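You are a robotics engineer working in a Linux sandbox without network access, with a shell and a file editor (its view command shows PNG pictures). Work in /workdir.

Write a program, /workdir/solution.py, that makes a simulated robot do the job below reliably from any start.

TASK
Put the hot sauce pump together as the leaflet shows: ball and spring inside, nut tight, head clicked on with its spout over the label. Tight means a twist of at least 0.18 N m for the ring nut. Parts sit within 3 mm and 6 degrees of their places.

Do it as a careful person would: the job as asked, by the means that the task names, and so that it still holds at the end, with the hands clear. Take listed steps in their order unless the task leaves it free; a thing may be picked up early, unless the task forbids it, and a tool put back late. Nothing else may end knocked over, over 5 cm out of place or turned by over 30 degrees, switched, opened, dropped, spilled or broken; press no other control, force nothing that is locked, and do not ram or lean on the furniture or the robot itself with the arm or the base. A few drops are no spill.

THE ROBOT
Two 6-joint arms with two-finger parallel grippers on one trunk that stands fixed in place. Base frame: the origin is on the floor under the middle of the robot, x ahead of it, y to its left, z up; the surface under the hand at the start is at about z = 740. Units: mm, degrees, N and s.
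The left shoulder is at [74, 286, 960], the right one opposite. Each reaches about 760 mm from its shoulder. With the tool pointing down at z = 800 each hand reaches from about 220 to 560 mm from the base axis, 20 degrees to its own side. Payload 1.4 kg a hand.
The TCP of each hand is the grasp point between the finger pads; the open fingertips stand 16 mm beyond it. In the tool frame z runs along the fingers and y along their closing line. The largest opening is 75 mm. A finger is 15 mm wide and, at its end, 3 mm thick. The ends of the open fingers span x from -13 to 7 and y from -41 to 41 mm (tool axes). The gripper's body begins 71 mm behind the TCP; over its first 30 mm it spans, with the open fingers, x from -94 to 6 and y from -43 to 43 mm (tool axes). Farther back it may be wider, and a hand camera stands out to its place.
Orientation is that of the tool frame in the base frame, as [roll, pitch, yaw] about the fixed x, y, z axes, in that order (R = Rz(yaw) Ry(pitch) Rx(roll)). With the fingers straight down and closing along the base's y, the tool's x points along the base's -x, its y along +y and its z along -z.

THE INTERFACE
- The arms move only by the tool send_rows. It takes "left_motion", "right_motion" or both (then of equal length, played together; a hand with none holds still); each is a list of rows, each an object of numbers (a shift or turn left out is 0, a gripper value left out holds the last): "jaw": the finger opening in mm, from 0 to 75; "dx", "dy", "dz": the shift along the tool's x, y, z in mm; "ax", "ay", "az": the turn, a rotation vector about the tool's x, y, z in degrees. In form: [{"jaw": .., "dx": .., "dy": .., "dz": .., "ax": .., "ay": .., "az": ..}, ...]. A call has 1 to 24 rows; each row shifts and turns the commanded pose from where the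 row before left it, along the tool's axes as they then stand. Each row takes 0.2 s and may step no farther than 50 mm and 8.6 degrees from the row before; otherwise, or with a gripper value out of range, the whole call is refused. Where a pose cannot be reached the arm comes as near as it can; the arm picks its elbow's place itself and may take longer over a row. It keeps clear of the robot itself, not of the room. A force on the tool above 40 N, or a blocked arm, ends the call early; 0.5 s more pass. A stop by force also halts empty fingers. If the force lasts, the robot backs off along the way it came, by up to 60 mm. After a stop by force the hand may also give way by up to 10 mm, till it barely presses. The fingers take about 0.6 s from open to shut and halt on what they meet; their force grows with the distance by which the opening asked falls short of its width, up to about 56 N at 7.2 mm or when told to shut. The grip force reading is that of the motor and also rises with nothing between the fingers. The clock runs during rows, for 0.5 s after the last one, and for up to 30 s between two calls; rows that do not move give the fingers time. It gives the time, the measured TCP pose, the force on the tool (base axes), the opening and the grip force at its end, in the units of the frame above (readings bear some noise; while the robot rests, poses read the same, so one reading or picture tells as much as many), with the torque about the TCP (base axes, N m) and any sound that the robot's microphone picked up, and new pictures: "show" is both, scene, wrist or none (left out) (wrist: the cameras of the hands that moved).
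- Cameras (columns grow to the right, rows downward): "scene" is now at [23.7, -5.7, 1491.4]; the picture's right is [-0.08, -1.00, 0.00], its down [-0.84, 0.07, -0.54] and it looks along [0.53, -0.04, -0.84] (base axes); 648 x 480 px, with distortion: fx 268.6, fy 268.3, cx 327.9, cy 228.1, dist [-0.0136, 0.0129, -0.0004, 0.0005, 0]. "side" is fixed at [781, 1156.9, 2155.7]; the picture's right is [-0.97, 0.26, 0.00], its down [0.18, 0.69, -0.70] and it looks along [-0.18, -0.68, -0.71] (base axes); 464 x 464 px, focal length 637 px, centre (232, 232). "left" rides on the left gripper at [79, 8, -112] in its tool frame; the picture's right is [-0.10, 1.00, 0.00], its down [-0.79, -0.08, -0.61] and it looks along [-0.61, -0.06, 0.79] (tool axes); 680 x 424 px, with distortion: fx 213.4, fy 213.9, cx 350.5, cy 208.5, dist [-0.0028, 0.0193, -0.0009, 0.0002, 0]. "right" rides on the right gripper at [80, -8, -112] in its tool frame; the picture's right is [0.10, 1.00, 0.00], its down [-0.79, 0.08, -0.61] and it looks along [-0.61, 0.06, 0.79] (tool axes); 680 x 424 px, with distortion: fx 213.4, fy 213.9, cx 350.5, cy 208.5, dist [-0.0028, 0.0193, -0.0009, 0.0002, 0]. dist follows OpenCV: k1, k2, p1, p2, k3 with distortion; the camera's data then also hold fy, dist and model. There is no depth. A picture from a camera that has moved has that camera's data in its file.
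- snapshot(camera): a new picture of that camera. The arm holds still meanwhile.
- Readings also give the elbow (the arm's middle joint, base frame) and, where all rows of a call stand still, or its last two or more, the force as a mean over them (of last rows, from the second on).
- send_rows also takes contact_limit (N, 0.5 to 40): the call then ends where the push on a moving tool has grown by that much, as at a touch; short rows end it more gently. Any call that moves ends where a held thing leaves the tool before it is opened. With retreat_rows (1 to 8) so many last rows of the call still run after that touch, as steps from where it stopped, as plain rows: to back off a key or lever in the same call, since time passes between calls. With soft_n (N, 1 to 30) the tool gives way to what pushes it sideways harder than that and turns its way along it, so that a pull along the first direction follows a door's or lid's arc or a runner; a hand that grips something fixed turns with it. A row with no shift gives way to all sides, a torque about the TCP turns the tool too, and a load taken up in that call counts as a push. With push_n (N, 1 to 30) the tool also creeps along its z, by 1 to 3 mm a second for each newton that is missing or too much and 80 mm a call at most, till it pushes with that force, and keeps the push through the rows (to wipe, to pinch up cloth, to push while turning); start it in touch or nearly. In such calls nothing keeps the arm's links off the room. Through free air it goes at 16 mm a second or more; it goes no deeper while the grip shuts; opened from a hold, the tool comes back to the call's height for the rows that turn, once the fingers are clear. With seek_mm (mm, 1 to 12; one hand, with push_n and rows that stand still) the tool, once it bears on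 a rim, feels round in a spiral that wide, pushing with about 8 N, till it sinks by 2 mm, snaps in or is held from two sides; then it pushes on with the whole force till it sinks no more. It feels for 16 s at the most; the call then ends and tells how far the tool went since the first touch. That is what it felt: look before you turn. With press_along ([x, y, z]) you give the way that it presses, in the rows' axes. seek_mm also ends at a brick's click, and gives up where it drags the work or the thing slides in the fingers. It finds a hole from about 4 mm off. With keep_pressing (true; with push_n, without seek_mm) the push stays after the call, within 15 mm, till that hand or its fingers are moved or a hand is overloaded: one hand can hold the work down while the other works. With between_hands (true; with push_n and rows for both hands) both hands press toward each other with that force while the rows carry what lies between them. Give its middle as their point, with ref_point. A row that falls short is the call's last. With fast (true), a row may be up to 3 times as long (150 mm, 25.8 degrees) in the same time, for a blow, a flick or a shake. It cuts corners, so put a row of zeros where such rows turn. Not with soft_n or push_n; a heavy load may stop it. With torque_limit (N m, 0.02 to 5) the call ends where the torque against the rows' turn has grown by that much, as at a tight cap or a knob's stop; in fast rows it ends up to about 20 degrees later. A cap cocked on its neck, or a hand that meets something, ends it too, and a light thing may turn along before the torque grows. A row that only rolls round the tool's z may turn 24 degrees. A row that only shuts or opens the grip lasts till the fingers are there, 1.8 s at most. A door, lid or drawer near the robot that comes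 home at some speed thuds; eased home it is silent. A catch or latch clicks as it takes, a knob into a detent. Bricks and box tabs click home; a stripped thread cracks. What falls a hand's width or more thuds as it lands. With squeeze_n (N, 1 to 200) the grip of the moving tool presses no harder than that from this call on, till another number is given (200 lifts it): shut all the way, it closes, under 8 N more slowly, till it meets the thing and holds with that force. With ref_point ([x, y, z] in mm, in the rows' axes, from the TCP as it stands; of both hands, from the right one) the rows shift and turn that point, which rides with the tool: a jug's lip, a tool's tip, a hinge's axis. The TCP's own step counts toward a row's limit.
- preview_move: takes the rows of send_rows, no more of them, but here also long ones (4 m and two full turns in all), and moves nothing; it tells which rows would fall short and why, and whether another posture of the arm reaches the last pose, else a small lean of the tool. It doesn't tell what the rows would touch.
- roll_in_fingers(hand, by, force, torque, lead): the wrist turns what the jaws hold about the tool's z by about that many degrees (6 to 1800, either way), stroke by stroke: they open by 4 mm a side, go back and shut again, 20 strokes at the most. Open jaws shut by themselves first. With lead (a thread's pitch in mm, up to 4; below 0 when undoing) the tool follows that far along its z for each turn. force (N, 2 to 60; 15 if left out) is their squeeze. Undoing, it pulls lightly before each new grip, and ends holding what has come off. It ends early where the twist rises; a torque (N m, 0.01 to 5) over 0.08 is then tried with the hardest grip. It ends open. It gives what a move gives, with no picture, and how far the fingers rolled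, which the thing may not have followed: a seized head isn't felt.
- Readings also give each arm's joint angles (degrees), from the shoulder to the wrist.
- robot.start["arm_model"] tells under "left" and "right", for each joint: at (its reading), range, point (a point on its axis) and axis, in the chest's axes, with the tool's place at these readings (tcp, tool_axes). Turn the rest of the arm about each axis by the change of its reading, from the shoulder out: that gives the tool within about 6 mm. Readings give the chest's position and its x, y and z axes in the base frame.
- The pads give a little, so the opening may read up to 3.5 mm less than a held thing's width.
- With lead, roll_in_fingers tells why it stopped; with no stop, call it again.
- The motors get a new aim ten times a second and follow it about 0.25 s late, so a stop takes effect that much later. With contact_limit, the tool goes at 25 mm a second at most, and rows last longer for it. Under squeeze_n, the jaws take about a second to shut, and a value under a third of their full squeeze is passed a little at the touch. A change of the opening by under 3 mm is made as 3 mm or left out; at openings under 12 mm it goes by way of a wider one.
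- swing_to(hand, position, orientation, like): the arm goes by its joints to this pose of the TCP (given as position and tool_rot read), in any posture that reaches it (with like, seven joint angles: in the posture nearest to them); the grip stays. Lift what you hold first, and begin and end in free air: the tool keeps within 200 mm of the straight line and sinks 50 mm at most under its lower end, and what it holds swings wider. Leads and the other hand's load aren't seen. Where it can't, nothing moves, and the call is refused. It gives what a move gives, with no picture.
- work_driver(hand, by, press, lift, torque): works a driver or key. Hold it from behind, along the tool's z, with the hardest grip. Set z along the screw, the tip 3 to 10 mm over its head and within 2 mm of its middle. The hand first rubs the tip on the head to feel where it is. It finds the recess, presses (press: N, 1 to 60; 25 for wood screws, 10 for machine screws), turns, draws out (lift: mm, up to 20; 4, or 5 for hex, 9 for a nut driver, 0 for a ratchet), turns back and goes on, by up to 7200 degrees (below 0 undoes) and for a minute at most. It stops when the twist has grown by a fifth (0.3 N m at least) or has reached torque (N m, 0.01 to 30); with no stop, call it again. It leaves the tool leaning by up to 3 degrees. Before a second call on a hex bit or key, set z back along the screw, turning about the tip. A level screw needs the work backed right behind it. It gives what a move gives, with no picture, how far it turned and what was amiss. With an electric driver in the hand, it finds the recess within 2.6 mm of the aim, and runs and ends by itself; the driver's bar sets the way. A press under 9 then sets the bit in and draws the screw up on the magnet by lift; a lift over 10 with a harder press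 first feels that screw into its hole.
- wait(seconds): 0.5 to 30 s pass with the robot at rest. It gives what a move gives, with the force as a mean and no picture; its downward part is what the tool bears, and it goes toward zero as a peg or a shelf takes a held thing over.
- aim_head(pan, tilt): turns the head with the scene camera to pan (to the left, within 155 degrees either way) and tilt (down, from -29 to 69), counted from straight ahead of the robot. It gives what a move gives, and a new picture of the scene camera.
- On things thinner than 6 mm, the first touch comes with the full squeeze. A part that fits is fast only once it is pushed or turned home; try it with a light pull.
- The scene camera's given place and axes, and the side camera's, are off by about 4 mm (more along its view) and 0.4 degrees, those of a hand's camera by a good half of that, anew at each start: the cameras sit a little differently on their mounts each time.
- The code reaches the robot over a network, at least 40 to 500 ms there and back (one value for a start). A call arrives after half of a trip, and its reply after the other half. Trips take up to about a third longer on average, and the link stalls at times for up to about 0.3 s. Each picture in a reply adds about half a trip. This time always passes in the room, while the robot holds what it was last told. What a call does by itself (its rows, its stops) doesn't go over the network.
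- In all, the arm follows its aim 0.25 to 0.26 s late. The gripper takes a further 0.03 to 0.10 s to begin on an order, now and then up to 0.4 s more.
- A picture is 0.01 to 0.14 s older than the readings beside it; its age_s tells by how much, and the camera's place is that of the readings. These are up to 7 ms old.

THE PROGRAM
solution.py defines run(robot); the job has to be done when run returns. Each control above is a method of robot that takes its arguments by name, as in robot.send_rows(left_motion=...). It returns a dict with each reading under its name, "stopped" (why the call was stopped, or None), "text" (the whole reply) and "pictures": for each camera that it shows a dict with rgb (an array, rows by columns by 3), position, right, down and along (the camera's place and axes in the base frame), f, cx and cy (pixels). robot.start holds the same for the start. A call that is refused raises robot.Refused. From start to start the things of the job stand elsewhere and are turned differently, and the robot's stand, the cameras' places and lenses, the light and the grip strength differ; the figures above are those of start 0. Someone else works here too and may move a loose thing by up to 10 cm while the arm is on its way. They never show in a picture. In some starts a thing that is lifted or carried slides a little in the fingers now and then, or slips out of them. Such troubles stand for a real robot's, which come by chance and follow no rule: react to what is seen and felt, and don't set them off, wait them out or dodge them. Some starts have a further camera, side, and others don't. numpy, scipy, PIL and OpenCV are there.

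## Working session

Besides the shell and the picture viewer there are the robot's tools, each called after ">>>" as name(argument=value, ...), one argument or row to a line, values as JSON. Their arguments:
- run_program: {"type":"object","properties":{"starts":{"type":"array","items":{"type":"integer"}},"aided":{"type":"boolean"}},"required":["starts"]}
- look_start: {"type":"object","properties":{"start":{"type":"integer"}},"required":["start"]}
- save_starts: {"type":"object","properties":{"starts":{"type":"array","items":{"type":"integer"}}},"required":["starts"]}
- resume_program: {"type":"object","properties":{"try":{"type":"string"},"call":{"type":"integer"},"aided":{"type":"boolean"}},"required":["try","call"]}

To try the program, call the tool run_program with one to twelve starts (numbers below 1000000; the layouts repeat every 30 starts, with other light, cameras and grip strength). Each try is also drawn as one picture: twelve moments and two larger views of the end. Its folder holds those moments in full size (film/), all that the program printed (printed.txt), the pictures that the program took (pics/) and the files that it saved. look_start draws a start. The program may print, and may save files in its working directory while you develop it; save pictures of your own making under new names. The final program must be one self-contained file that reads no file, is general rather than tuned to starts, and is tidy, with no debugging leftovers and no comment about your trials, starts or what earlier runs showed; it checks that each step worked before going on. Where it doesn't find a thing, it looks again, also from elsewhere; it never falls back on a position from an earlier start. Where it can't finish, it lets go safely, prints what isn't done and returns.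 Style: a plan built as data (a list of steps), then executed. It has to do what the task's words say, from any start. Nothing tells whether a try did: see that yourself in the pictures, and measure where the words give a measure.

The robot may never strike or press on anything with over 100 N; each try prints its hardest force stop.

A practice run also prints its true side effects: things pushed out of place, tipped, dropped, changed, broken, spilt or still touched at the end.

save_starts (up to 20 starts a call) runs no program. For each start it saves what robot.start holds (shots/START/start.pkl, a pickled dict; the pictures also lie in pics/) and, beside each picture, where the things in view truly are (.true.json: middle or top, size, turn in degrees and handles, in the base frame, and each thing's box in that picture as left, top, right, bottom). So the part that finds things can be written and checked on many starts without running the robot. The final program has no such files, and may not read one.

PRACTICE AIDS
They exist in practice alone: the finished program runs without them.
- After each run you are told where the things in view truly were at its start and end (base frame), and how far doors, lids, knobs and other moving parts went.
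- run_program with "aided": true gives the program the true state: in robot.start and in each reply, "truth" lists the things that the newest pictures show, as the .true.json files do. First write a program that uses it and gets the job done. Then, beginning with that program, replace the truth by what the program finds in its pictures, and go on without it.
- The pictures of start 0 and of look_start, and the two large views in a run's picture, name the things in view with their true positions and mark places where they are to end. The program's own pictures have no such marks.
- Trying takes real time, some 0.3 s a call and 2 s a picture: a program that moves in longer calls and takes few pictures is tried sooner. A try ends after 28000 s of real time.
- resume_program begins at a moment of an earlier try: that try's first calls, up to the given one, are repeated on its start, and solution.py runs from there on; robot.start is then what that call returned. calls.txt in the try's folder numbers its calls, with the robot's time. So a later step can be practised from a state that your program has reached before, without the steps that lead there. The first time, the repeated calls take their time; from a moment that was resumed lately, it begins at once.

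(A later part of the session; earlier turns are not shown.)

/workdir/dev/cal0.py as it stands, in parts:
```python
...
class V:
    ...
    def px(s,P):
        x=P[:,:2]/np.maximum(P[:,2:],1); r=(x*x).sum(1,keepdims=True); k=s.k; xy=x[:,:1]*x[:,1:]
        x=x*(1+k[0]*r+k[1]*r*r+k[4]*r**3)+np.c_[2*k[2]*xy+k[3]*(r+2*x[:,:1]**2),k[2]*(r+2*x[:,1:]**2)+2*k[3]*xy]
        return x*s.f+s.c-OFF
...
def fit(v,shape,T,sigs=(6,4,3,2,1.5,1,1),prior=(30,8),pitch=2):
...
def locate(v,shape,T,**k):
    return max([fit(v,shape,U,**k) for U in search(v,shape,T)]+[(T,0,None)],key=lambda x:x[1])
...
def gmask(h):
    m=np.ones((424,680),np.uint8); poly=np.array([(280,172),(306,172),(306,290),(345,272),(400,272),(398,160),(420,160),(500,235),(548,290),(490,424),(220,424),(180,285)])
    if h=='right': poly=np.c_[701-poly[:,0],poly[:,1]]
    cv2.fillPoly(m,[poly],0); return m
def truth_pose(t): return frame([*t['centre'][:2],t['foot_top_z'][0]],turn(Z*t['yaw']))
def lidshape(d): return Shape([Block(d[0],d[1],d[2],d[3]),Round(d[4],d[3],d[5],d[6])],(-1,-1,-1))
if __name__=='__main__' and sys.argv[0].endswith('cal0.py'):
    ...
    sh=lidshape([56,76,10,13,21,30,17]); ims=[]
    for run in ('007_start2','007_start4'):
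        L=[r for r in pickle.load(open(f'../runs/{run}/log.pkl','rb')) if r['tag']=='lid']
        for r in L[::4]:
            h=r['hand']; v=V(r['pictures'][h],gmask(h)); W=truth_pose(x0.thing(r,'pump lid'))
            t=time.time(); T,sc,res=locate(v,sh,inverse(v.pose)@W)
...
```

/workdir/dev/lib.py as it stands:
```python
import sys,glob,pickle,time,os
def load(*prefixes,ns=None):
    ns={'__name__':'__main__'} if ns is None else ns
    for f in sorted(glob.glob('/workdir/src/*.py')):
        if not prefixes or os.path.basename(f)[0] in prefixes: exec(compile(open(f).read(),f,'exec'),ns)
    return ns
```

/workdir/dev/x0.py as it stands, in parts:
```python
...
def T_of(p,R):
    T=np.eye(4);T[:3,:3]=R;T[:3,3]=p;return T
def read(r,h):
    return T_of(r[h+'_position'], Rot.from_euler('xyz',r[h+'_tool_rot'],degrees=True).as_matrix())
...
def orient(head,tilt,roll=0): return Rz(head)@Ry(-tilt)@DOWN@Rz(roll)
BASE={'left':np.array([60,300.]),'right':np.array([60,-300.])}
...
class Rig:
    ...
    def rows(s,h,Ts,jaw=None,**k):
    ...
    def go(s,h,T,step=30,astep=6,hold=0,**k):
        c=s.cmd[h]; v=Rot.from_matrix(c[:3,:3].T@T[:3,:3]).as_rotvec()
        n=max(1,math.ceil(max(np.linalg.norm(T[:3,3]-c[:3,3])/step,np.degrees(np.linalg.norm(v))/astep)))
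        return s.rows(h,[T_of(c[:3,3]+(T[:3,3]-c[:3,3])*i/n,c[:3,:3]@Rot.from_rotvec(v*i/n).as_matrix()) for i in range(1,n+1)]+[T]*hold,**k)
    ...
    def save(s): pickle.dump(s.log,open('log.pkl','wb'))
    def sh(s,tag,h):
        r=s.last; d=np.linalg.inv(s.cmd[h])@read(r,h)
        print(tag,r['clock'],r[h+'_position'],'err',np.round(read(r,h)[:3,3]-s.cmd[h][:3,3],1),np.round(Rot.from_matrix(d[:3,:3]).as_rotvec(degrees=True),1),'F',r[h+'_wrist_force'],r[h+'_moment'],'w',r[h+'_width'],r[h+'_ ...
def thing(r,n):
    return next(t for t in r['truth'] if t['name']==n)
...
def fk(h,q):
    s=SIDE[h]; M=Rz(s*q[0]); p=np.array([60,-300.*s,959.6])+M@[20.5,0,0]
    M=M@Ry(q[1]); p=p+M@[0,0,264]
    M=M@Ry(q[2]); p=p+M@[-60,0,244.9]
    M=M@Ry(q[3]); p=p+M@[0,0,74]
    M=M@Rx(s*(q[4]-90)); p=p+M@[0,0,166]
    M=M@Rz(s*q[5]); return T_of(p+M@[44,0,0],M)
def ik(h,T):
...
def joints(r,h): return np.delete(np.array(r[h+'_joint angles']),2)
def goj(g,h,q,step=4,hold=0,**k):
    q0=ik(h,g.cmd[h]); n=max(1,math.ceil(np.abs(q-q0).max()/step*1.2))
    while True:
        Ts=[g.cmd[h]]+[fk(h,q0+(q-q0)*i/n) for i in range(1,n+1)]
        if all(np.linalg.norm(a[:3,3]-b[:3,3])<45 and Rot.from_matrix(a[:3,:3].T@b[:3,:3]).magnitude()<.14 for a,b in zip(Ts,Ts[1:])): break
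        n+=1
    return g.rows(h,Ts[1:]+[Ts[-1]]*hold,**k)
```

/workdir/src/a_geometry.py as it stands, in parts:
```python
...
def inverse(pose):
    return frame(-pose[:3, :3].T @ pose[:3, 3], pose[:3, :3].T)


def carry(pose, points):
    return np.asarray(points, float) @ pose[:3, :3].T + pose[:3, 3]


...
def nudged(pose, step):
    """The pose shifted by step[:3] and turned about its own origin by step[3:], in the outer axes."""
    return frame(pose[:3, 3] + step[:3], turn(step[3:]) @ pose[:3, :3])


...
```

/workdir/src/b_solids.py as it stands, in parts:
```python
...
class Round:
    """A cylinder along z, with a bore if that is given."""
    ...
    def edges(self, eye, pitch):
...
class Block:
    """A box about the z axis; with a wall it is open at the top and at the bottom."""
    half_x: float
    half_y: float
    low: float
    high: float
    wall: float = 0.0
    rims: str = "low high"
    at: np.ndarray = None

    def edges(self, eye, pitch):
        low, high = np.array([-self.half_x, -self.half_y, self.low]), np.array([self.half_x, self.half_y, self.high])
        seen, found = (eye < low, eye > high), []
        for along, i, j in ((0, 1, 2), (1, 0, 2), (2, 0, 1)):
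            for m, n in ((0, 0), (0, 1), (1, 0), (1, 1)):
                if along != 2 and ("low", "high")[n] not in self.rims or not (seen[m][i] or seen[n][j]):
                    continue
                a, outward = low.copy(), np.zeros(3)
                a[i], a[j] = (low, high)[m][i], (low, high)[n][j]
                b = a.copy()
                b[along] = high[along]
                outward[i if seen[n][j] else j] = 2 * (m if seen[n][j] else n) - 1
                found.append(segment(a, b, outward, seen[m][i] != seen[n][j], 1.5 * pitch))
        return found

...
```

View /workdir/v/a.png

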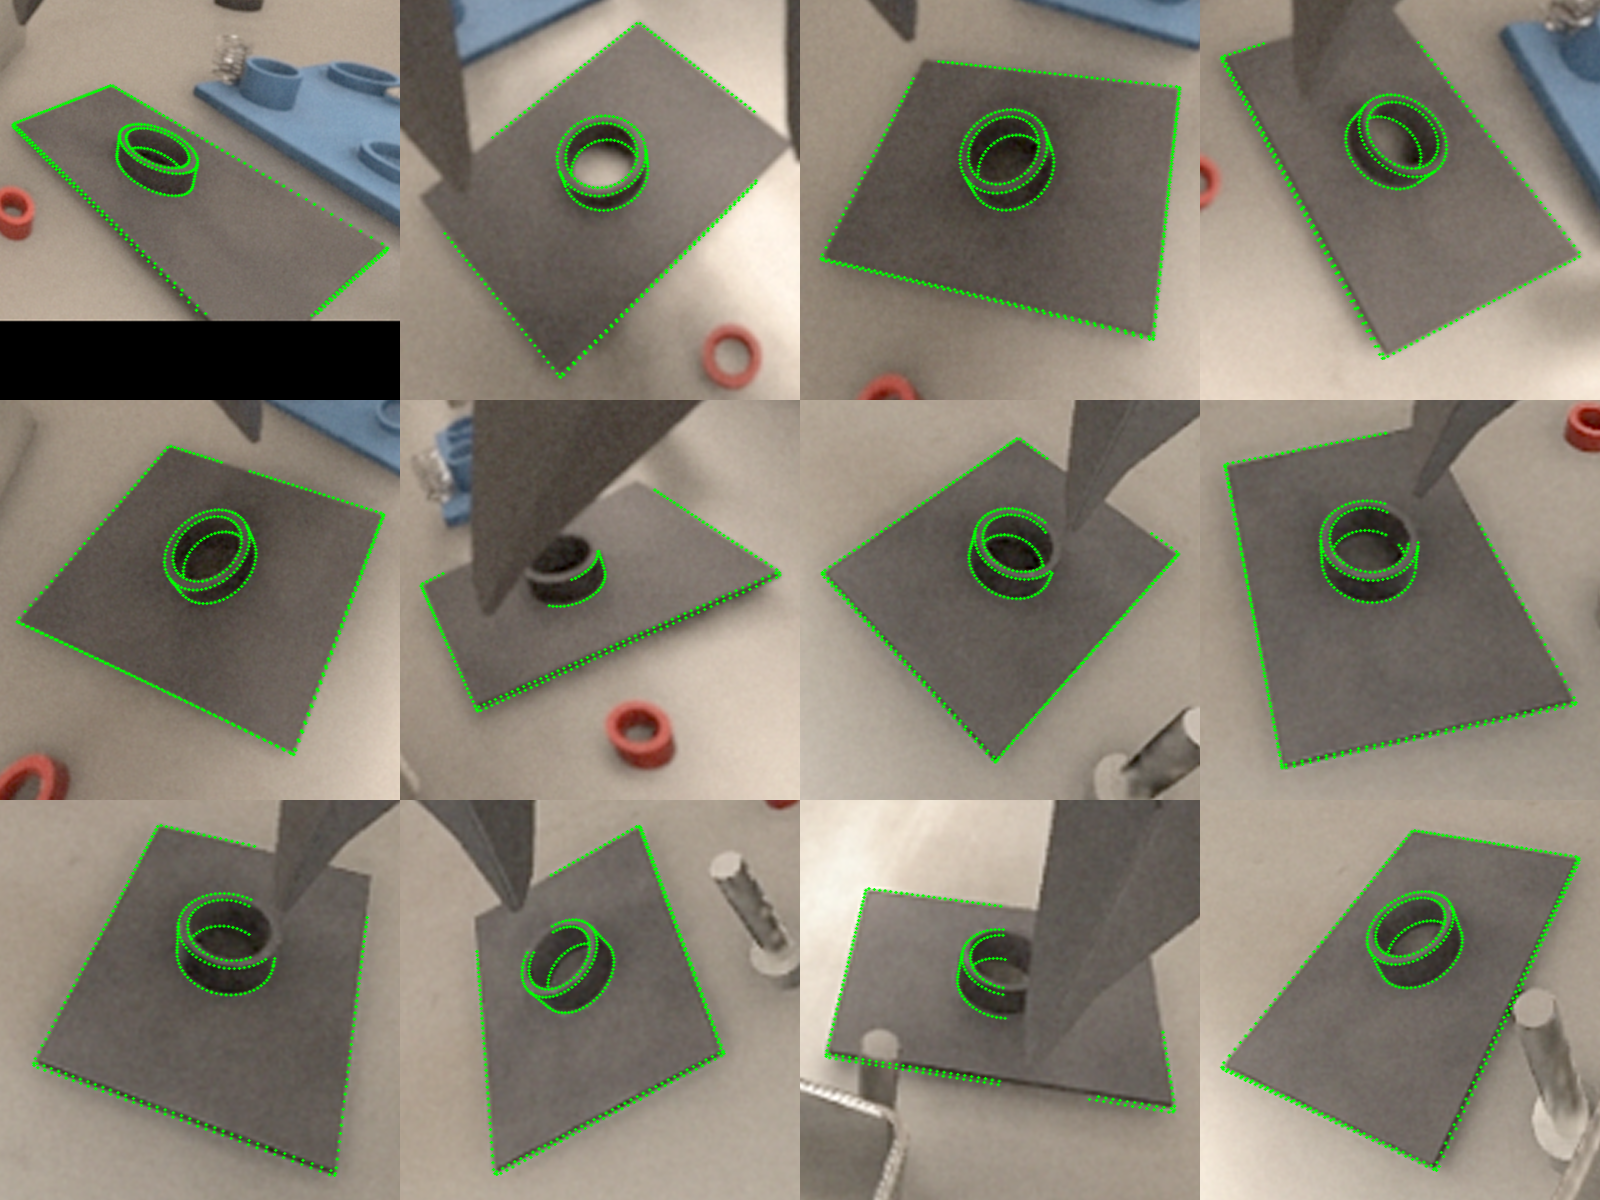

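```bash
cd /workdir/dev; cat > dims.py <<'E'
from cal0 import *
import cal0
def fitdims(f,d,obs,free,iters=4,pitch=1.5,prior=(30,8),minscore=.3):
    d=np.array(d,float)+1e-3
    for it in range(iters):
        H=np.eye(len(free))*.5; b=np.zeros(len(free)); sh=f(d); S=[]
        for o in obs:
            v=o[0]; T,sc,res=fit(v,sh,o[1],sigs=(2,1.5,1,1),pitch=pitch,prior=prior); o[1]=T; S.append(sc)
            if sc<minscore: continue
            P,m,n,w,r,ok=res; eye=inverse(T)[:3,3]
            P0=sh.edges(eye,pitch)[0]; idx=[np.argmin(((P0-p)**2).sum(1)) for p in P]
            J=[(((v.px(carry(nudged(T,e*.01),P))-m)*n).sum(1)-r)/.01 for e in np.eye(6)]
            try:
                for k in free:
                    e=d.copy(); e[k]+=1e-4; P1=f(e).edges(eye,pitch)[0]; J.append((((v.px(carry(T,P+(P1-P0)[idx]))-m)*n).sum(1)-r)/1e-4)
            except ValueError: continue
            J=np.array(J).T; ww=w/(1+(r/.5)**2); A=J.T@(J*ww[:,None]); g=J.T@(ww*r); A[:6,:6]+=np.diag(1/np.repeat(prior,3)**2.)
            K=A[6:,:6]@np.linalg.inv(A[:6,:6]); H+=A[6:,6:]-K@A[:6,6:]; b+=g[6:]-K@g[:6]
        d[free]-=np.linalg.solve(H,b)
    print(d,'score',np.round(np.mean(S),2),len(obs)); return d
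if sys.argv[0].endswith('dims.py'):
  out={}
  for run in ('007_start2','007_start4'):
    L=[r for r in pickle.load(open(f'../runs/{run}/log.pkl','rb')) if r['tag']=='lid']
    for h in ('left','right'):
        obs=[]
        for r in L:
            if r['hand']!=h: continue
            v=V(r['pictures'][h],gmask(h)); W=truth_pose(x0.thing(r,'pump lid'))
            T,sc,res=locate(v,lidshape([56,76,10,13,21,30,17]),inverse(v.pose)@W); obs.append([v,T,r,W])
        d=fitdims(lidshape,[56,76,10,13,21,30,17],obs,[0,2,3,4,6])
        out[run,h]=[(x0.joints(o[2],h),x0.read(o[2],h),o[0].pose,o[1],o[3]) for o in obs]
  pickle.dump(out,open('err.pkl','wb'))
E
python3 dims.py
cat > errfit.py <<'E'
from cal0 import *
D=pickle.load(open('err.pkl','rb'))
for (run,h),O in D.items():
    def model(P,q,tool,cam,mode):
        dq=P[:6].copy()
        if mode>=1:
            a2=np.radians(q[1]);a3=np.radians(q[1]+q[2]-13.8);a4=np.radians(q[1]+q[2]+q[3])
            dq[1]+=P[15]*np.sin(a2)+P[16]*np.sin(a3); dq[2]+=P[17]*np.sin(a3)+P[18]*np.sin(a4); dq[3]+=P[19]*np.sin(a4)
        if mode>=2: dq+=P[20:26]*(q-[40,25,90,50,90,0])/50
        T=x0.fk(h,q+dq)@inverse(x0.fk(h,q))@tool
        return T@nudged(inverse(tool)@cam,P[6:12])
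    for mode in (0,1,2):
        def res(P,full=False):
            o=[]
            for q,tool,cam,T,W in O:
                W2=nudged(W,np.r_[P[12:14],0,0,0,P[14]]); C=model(P,q,tool,cam,mode)
                o.append(gap(inverse(C)@W2,T)*[1,1,1,3,3,3])
            o=np.array(o)
            return o if full else np.r_[o.ravel(),P[:6]/3,P[6:9]/2.3,P[9:12]/.25,P[12:15]/.3,P[15:]/2]
        s=least_squares(res,np.zeros(26),loss='soft_l1'); o=res(s.x,True)
        print(run,h,mode,'dq',s.x[:6],'cam',s.x[6:12],s.x[15:20] if mode else '',s.x[20:] if mode>1 else '','\n     med res',np.median(np.abs(o),0)*1.48/[1,1,1,3,3,3])
E
python3 errfit.py
```

```text
[56.51 76.   11.09 11.77 20.15 30.   17.12] score 0.61 26
[56.13 76.    9.89 10.33 20.7  30.   16.92] score 0.69 26
[56.12 76.   10.4  10.67 20.37 30.   16.92] score 0.7 26
[56.18 76.   10.83 11.08 20.15 30.   16.84] score 0.7 26
007_start2 left 0 dq [ 0.61  0.35 -0.01  0.07  2.4   0.18] cam [-3.31 -0.71  2.32 -0.28 -0.12  0.02]   
     med res [1.55 1.07 1.65 0.49 0.32 0.32]
007_start2 left 1 dq [ 0.77  1.03 -0.81  0.63  2.39  0.29] cam [-3.31 -0.54  4.46 -0.3  -0.1   0.01] [-0.13 -0.39 -0.16  0.34  0.47]  
     med res [1.21 1.1  1.35 0.54 0.22 0.39]
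007_start2 left 2 dq [ 0.76  1.79 -0.62  0.44  2.37  0.14] cam [-3.69 -1.02  1.78 -0.32 -0.14  0.02] [-0.5  -0.58 -0.3   0.23 -0.34] [-0.82 -0.49 -0.52 -0.5  -0.05 -0.09] 
     med res [0.75 0.68 1.39 0.55 0.26 0.27]
007_start2 right 0 dq [ 0.54  0.49 -0.08  0.35  1.2  -2.27] cam [-2.65 -0.46 -1.51  0.13  0.13  0.  ]   
     med res [1.32 1.55 0.99 0.23 0.29 0.26]
007_start2 right 1 dq [ 0.49  1.53 -1.87  0.98  1.11 -2.22] cam [-2.18 -0.29  1.05  0.25  0.11 -0.01] [-0.06 -0.82  0.8   0.45  0.7 ]  
     med res [1.96 0.89 1.05 0.26 0.27 0.24]
007_start2 right 2 dq [ 0.45  1.08 -0.97  0.83  1.24 -2.19] cam [-2.43 -0.29 -0.31  0.27  0.1  -0.01] [-0.3  -0.16  0.12  0.34  0.1 ] [-1.43 -0.78 -0.73 -0.65 -0.87 -0.04] 
     med res [0.99 0.84 0.57 0.22 0.33 0.29]
007_start4 left 0 dq [0.31 0.17 0.41 1.99 1.36 1.93] cam [-4.54 -0.68  1.25 -0.57  0.25  0.  ]   
     med res [1.85 1.29 1.42 0.33 0.44 0.22]
007_start4 left 1 dq [-0.21  1.4  -1.46  2.88  1.42  1.76] cam [-5.03 -0.12  2.61 -0.48  0.32 -0.01] [-0.69  0.33 -0.52  1.08 -0.77]  
     med res [2.51 1.22 1.85 0.37 0.37 0.18]
007_start4 left 2 dq [-0.64  1.57 -1.77  2.93  1.42  1.9 ] cam [-4.79  0.2   0.77 -0.48  0.3  -0.02] [-1.46  0.86 -0.29  1.33 -2.35] [-2.12 -0.83 -1.25 -1.51 -0.76 -0.02] 
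     med res [1.47 1.04 1.03 0.43 0.38 0.32]
007_start4 right 0 dq [ 0.59  0.42 -0.31 -0.38  1.42  0.35] cam [-0.59  0.86 -1.29 -0.1  -0.09 -0.02]   
     med res [1.7  1.33 1.05 0.32 0.3  0.34]
007_start4 right 1 dq [ 0.66  0.39 -1.89 -0.08  1.46  0.46] cam [-1.1   0.52 -0.01 -0.07 -0.05 -0.01] [ 0.36 -0.35  1.29  1.38 -0.69]  
     med res [1.19 1.13 0.95 0.35 0.29 0.29]
007_start4 right 2 dq [ 0.7  -0.16 -0.5  -0.84  1.46  0.42] cam [-1.34  0.51 -0.81 -0.09 -0.02 -0.01] [ 1.7  -0.42  0.39  1.01  0.36] [-0.71 -1.6  -0.43  0.26 -0.61  0.1 ] 
     med res [1.16 1.38 0.84 0.43 0.26 0.27]
```

```bash
cd /workdir/dev; python3 - <<'E'
import re
s=open('../src/b_solids.py').read()
s=s.replace('''    wall: float = 0.0
    rims: str = "low high"
    at: np.ndarray = None
''','''    wall: float = 0.0
    rims: str = "low high"
    creases: bool = True
    at: np.ndarray = None
''')
s=s.replace('''                a, outward = low.copy(), np.zeros(3)
''','''                if seen[m][i] and seen[n][j] and not self.creases:
                    continue
                a, outward = low.copy(), np.zeros(3)
''')
open('../src/b_solids.py','w').write(s)
s=open('cal0.py').read()
s=s.replace("Block(d[0],d[1],d[2],d[3]),Round(d[4],d[3],d[5],d[6])","Block(d[0],d[1],d[2],d[3],creases=False),Round(d[4],d[3],d[5],d[6])")
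open('cal0.py','w').write(s)
s=open('dims.py').read()
s=s.replace("o[0].pose,o[1],o[3])","o[0].pose,o[1],o[3],x0.ik(h,o[2]['cmd'][h]))").replace("[0,2,3,4,6])","[0,2,3,4,6],iters=8)")
open('dims.py','w').write(s)
s=open('errfit.py').read()
s=s.replace("def model(P,q,tool,cam,mode)","def model(P,q,tool,cam,mode,qc)").replace("for q,tool,cam,T,W in O","for q,tool,cam,T,W,qc in O").replace("model(P,q,tool,cam,mode)\n","model(P,q,tool,cam,mode,qc)\n").replace("P[20:26]*(q-[40,25,90,50,90,0])/50","P[20:26]*np.tanh((qc-q)/.3)").replace("if mode>=1:","if mode==1:")
open('errfit.py','w').write(s)
E
python3 dims.py; python3 errfit.py
```

```text
[56.04 76.    6.67 12.4  20.81 30.   17.03] score 0.64 26
[56.07 76.    6.92 11.87 21.   30.   17.1 ] score 0.7 26
[56.05 76.    7.44 12.07 20.88 30.   17.11] score 0.71 26
[56.12 76.    7.72 11.95 20.77 30.   17.06] score 0.72 26
007_start2 left 0 dq [ 0.58  0.29  0.18 -0.3   2.27 -0.01] cam [-2.32 -0.75  1.25 -0.26 -0.18  0.02]   
     med res [1.5  1.01 0.71 0.33 0.24 0.26]
007_start2 left 1 dq [ 0.58 -0.16 -0.38  0.22  2.24  0.01] cam [-2.23 -0.7   4.03 -0.29 -0.21  0.02] [ 0.21  0.26 -0.05  0.52  0.56]  
     med res [0.84 0.82 0.79 0.28 0.25 0.27]
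007_start2 left 2 dq [ 0.55  0.37 -0.14  0.05  2.23 -0.07] cam [-2.76 -1.2   2.12 -0.32 -0.24  0.03] [-0. -0.  0. -0.  0.] [-0.23 -0.08  0.01 -0.05 -0.07 -0.13] 
     med res [0.62 0.82 0.64 0.28 0.22 0.11]
007_start2 right 0 dq [ 0.37  0.68 -0.19  0.24  1.14 -2.16] cam [ 0.5  -1.11 -3.21  0.   -0.37  0.01]   
     med res [0.99 1.13 0.61 0.27 0.25 0.26]
007_start2 right 1 dq [ 0.34  0.98 -1.24  0.81  1.04 -2.14] cam [ 1.02 -0.9  -0.56  0.12 -0.41  0.  ] [ 0.04 -0.23  0.26  0.19  0.91]  
     med res [1.25 1.02 0.6  0.23 0.25 0.2 ]
007_start2 right 2 dq [ 0.27  0.88 -0.69  0.58  1.07 -2.1 ] cam [ 1.02 -0.95 -2.29  0.08 -0.38  0.01] [-0.  0.  0. -0. -0.] [-0.29 -0.02  0.06 -0.1  -0.04 -0.03] 
     med res [0.73 1.28 0.55 0.25 0.17 0.2 ]
007_start4 left 0 dq [0.09 0.34 0.24 1.84 1.28 1.83] cam [-2.04  0.24 -0.15 -0.41 -0.11 -0.02]   
     med res [1.65 1.02 1.24 0.19 0.25 0.24]
007_start4 left 1 dq [-0.27  0.99 -1.47  2.45  1.33  1.82] cam [-2.18  0.54  1.42 -0.37 -0.09 -0.03] [-0.56  0.45 -0.    0.48  0.14]  
     med res [1.49 1.02 1.46 0.27 0.23 0.22]
007_start4 left 2 dq [ 0.2   0.7  -0.12  1.8   1.39  1.93] cam [-1.4   0.7  -0.79 -0.39 -0.06 -0.03] [-0.  0. -0. -0.  0.] [-0.37 -0.12 -0.11 -0.09 -0.13 -0.15] 
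     med res [1.44 0.82 0.64 0.2  0.17 0.29]
007_start4 right 0 dq [ 0.56  0.3   0.14 -0.8   1.4   0.36] cam [ 1.6  -0.09 -4.2  -0.19 -0.32  0.01]   
     med res [1.32 0.88 0.69 0.19 0.26 0.24]
007_start4 right 1 dq [ 0.63 -0.01 -0.79 -0.68  1.45  0.48] cam [ 1.06 -0.18 -1.94 -0.18 -0.29  0.01] [ 0.56 -0.4   0.98  0.47  0.44]  
     med res [0.8  0.89 0.67 0.19 0.22 0.22]
007_start4 right 2 dq [ 0.57  0.47 -0.11 -0.77  1.4   0.28] cam [ 2.09  0.06 -4.42 -0.18 -0.37 -0.  ] [0. 0. 0. 0. 0.] [-0.23 -0.03  0.02 -0.08 -0.12 -0.07] 
     med res [0.55 0.72 0.6  0.17 0.14 0.14]
```

```bash
cd /workdir; cat dev/x0.py > solution.py; cat >> solution.py <<'E'
def run(robot):
    sys.stdout=open('out.txt','w')
    g=Rig(robot); st=robot.start; np.set_printoptions(precision=2,suppress=True,linewidth=150)
    park=np.array([-35,-10,95,70,90,0.])
    try:
        for h in BASE: goj(g,h,park)
        h='right'; R=orient(0,5)
        goj(g,h,ik(h,T_of([346,-178,900],R))); g.rows(h,[g.cmd[h]]*3,jaw=45,show='wrist'); g.sh('above',h)
        g.go(h,T_of([346,-178,838],R),step=10,hold=3); g.sh('down',h)
        g.rows(h,[g.cmd[h]]*6,jaw=0,show='wrist'); g.sh('grip',h)
        g.go(h,T_of([346,-178,880],R),step=8,hold=3,show='both'); g.sh('lift',h); print(thing(g.last,'steel sauce jar'))
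        g.go(h,T_of([300,-400,880],R),step=12,hold=3,show='both'); g.sh('carry',h); print(thing(g.last,'steel sauce jar'))
        for z in (860,850,845,840,835):
            g.go(h,T_of([300,-400,z],R),step=5,hold=3); g.sh('place',h); print(thing(g.last,'steel sauce jar'))
        g.rows(h,[g.cmd[h]]*5,jaw=45); g.go(h,T_of([300,-400,920],R),step=10,jaw=45); g.rows(h,[g.cmd[h]]*3,jaw=75,show='wrist')
        goj(g,'left',ik('left',T_of([330,75,925],orient(-50,55))))
        for roll in (-110,-75,-40,0,40,75,110):
            goj(g,'right',ik('right',T_of([400,-60,900],orient(35,0,roll))),hold=2)
            g.rows('left',[g.cmd['left']]*2,show='both'); g.log[-1]['tag']='other'
        g.rows('right',[g.cmd['right']]*5,jaw=20)
        for roll in (75,0,-75):
            goj(g,'right',ik('right',T_of([400,-60,900],orient(35,0,roll))),hold=2)
            g.rows('left',[g.cmd['left']]*2,show='both'); g.log[-1]['tag']='other'
    finally: g.save(); sys.stdout.flush()
E
```

```text
(no output)
```

>>> run_program(
  starts=[4],
  aided=true,
)

```text
start 4: the program ran to its end; ended at 104 s after 39 calls; force stops 0; side effects: none; picture: runs/008_start4/film.png
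truly, at the start (base frame, mm): steel sauce jar middle [346.0, -123.0, 796.0], turned 90.0 degrees; pump lid middle [429.0, 75.0, 755.0], turned -80.0 degrees; pump barrel middle [603.0, 16.0, 792.0], turned 9.0 degrees; valve ball middle [354.0, -239.0, 747.0], turned 27.0 degrees; pump spring middle [592.0, -144.0, 760.0], turned 52.0 degrees; pump plunger middle [399.0, -29.0, 780.0], turned 169.0 degrees; portion collar middle [506.0, -52.0, 747.0], turned -179.0 degrees; ring nut middle [423.0, -511.0, 750.0], turned 74.0 degrees; spout head middle [583.0, 296.0, 754.0], turned 8.0 degrees; drying board middle [470.0, -280.0, 762.0], turned -90.0 degrees
truly, at the end (base frame, mm): steel sauce jar middle [296.0, -367.0, 796.0], turned 89.0 degrees; pump lid middle [429.0, 75.0, 755.0], turned -80.0 degrees; pump barrel middle [603.0, 16.0, 792.0], turned 9.0 degrees; valve ball middle [341.0, -593.0, 747.0], turned 29.0 degrees; pump spring middle [592.0, -144.0, 760.0], turned 52.0 degrees; pump plunger middle [399.0, -29.0, 780.0], turned 169.0 degrees; portion collar middle [506.0, -52.0, 747.0], turned -179.0 degrees; ring nut middle [423.0, -511.0, 750.0], turned 74.0 degrees; spout head middle [583.0, 296.0, 754.0], turned 8.0 degrees; drying board middle [481.0, -321.0, 762.0], turned -63.0 degrees; pump leaflet middle [792.0, 6.0, 873.0], turned -85.0 degrees
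```

```bash
cd /workdir; cut -c1-200 runs/008_start4/out.txt; python3 - <<'E'
import pickle,cv2,numpy as np
L=pickle.load(open('runs/008_start4/log.pkl','rb'))
O=[r for r in L if r['tag']=='other']
ims=[r['pictures']['left']['rgb'][::-1,::-1][40:424,100:600] for r in O[:9]]
ims=[cv2.resize((255*(i[:,:,::-1]/255.)**.6).astype(np.uint8),None,fx=1.2,fy=1.2) for i in ims]
cv2.imwrite('v/a.png',np.vstack([np.hstack(ims[i:i+3]) for i in (0,3,6)]))
E
```

```text
above 13.1 [346.5, -177.1, 906.8] err [0.5 0.9 6.8] [-0.7 -0.7 -0.2] F [-0.1, -1.5, 1.5] [0.03, 0.06, 0.02] w 45.0 0.0 [21.1, 14.3, 0.0, 104.5, 55.6, 91.3, 20.8] None
down 15.9 [348.1, -176.3, 845.5] err [2.1 1.7 7.5] [-0.7 -0.7 -0.2] F [-0.8, -0.1, 1.4] [0.05, 0.04, 0.01] w 45.0 0.0 [21.1, 19.7, 0.0, 112.4, 42.3, 91.4, 20.8] None
grip 18.3 [347.7, -176.6, 845.0] err [1.7 1.4 7. ] [-0.7 -0.6  0.2] F [0.2, 0.6, 4.3] [0.11, 0.13, -0.05] w 4.0 58.0 [21.0, 19.7, 0.0, 112.6, 42.3, 91.4, 21.1] None
lift 20.9 [342.5, -184.6, 852.4] err [ -3.5  -6.6 -27.6] [2.  1.  0.1] F [-1.0, -0.7, -16.3] [-0.43, -0.23, 0.04] w 4.0 57.3 [21.0, 19.6, 0.0, 111.0, 46.5, 93.3, 21.1] None
{'name': 'steel sauce jar', 'centre': [341.0, -133.0, 799.0], 'size': [110.0, 150.0, 113.0], 'yaw': 90.0, 'tilt': 3, 'foot_top_z': [740.0, 859.0]}
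carry 26.3 [294.3, -407.2, 856.6] err [ -5.7  -7.2 -23.4] [2.1 2.8 0.4] F [1.0, 0.3, -17.6] [-0.82, -0.03, -0.05] w 4.0 58.7 [-20.4, 9.9, 0.0, 122.8, 44.5, 91.2, -20.0] None
{'name': 'steel sauce jar', 'centre': [291.0, -360.0, 803.0], 'size': [110.0, 150.0, 113.0], 'yaw': 89.0, 'tilt': 5, 'foot_top_z': [740.0, 865.0]}
place 28.6 [298.8, -409.2, 852.6] err [-1.2 -9.2 -7.4] [2.6 1.2 0.2] F [0.6, -2.8, -6.8] [-0.27, -0.3, -0.02] w 4.0 57.6 [-20.5, 10.0, 0.0, 123.5, 42.1, 91.1, -20.3] None
{'name': 'steel sauce jar', 'centre': [296.0, -363.0, 800.0], 'size': [110.0, 150.0, 113.0], 'yaw': 89.0, 'tilt': 4, 'foot_top_z': [739.0, 860.0]}
place 30.4 [299.6, -410.3, 851.6] err [ -0.4 -10.3   1.6] [2.6 1.  0.2] F [3.8, -3.3, 0.8] [0.3, 0.5, -0.09] w 4.0 58.0 [-20.7, 10.0, 0.0, 123.7, 41.6, 91.0, -20.5] None
{'name': 'steel sauce jar', 'centre': [296.0, -363.0, 799.0], 'size': [110.0, 150.0, 113.0], 'yaw': 89.0, 'tilt': 4, 'foot_top_z': [740.0, 859.0]}
place 31.9 [299.4, -410.4, 851.0] err [ -0.6 -10.4   6. ] [2.6 0.9 0.2] F [2.4, -4.2, 3.5] [0.57, 0.54, -0.1] w 4.0 58.4 [-20.8, 10.0, 0.0, 123.8, 41.4, 91.0, -20.6] None
{'name': 'steel sauce jar', 'centre': [296.0, -363.0, 799.0], 'size': [110.0, 150.0, 113.0], 'yaw': 89.0, 'tilt': 3, 'foot_top_z': [740.0, 859.0]}
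place 33.5 [299.5, -411.4, 849.9] err [ -0.5 -11.4   9.9] [2.7 0.7 0.2] F [1.7, -5.8, 7.9] [0.77, 0.42, -0.13] w 4.0 58.2 [-21.0, 10.0, 0.0, 124.0, 41.0, 91.0, -20.7] None
{'name': 'steel sauce jar', 'centre': [296.0, -364.0, 799.0], 'size': [110.0, 150.0, 113.0], 'yaw': 89.0, 'tilt': 3, 'foot_top_z': [740.0, 858.0]}
place 35.1 [299.5, -412.9, 848.2] err [ -0.5 -12.9  13.2] [2.8 0.4 0.3] F [0.4, -6.0, 8.8] [0.87, 0.42, -0.14] w 4.3 58.5 [-21.2, 10.1, 0.0, 124.4, 40.2, 91.0, -20.9] None
{'name': 'steel sauce jar', 'centre': [296.0, -365.0, 798.0], 'size': [110.0, 150.0, 113.0], 'yaw': 89.0, 'tilt': 2, 'foot_top_z': [740.0, 856.0]}
```

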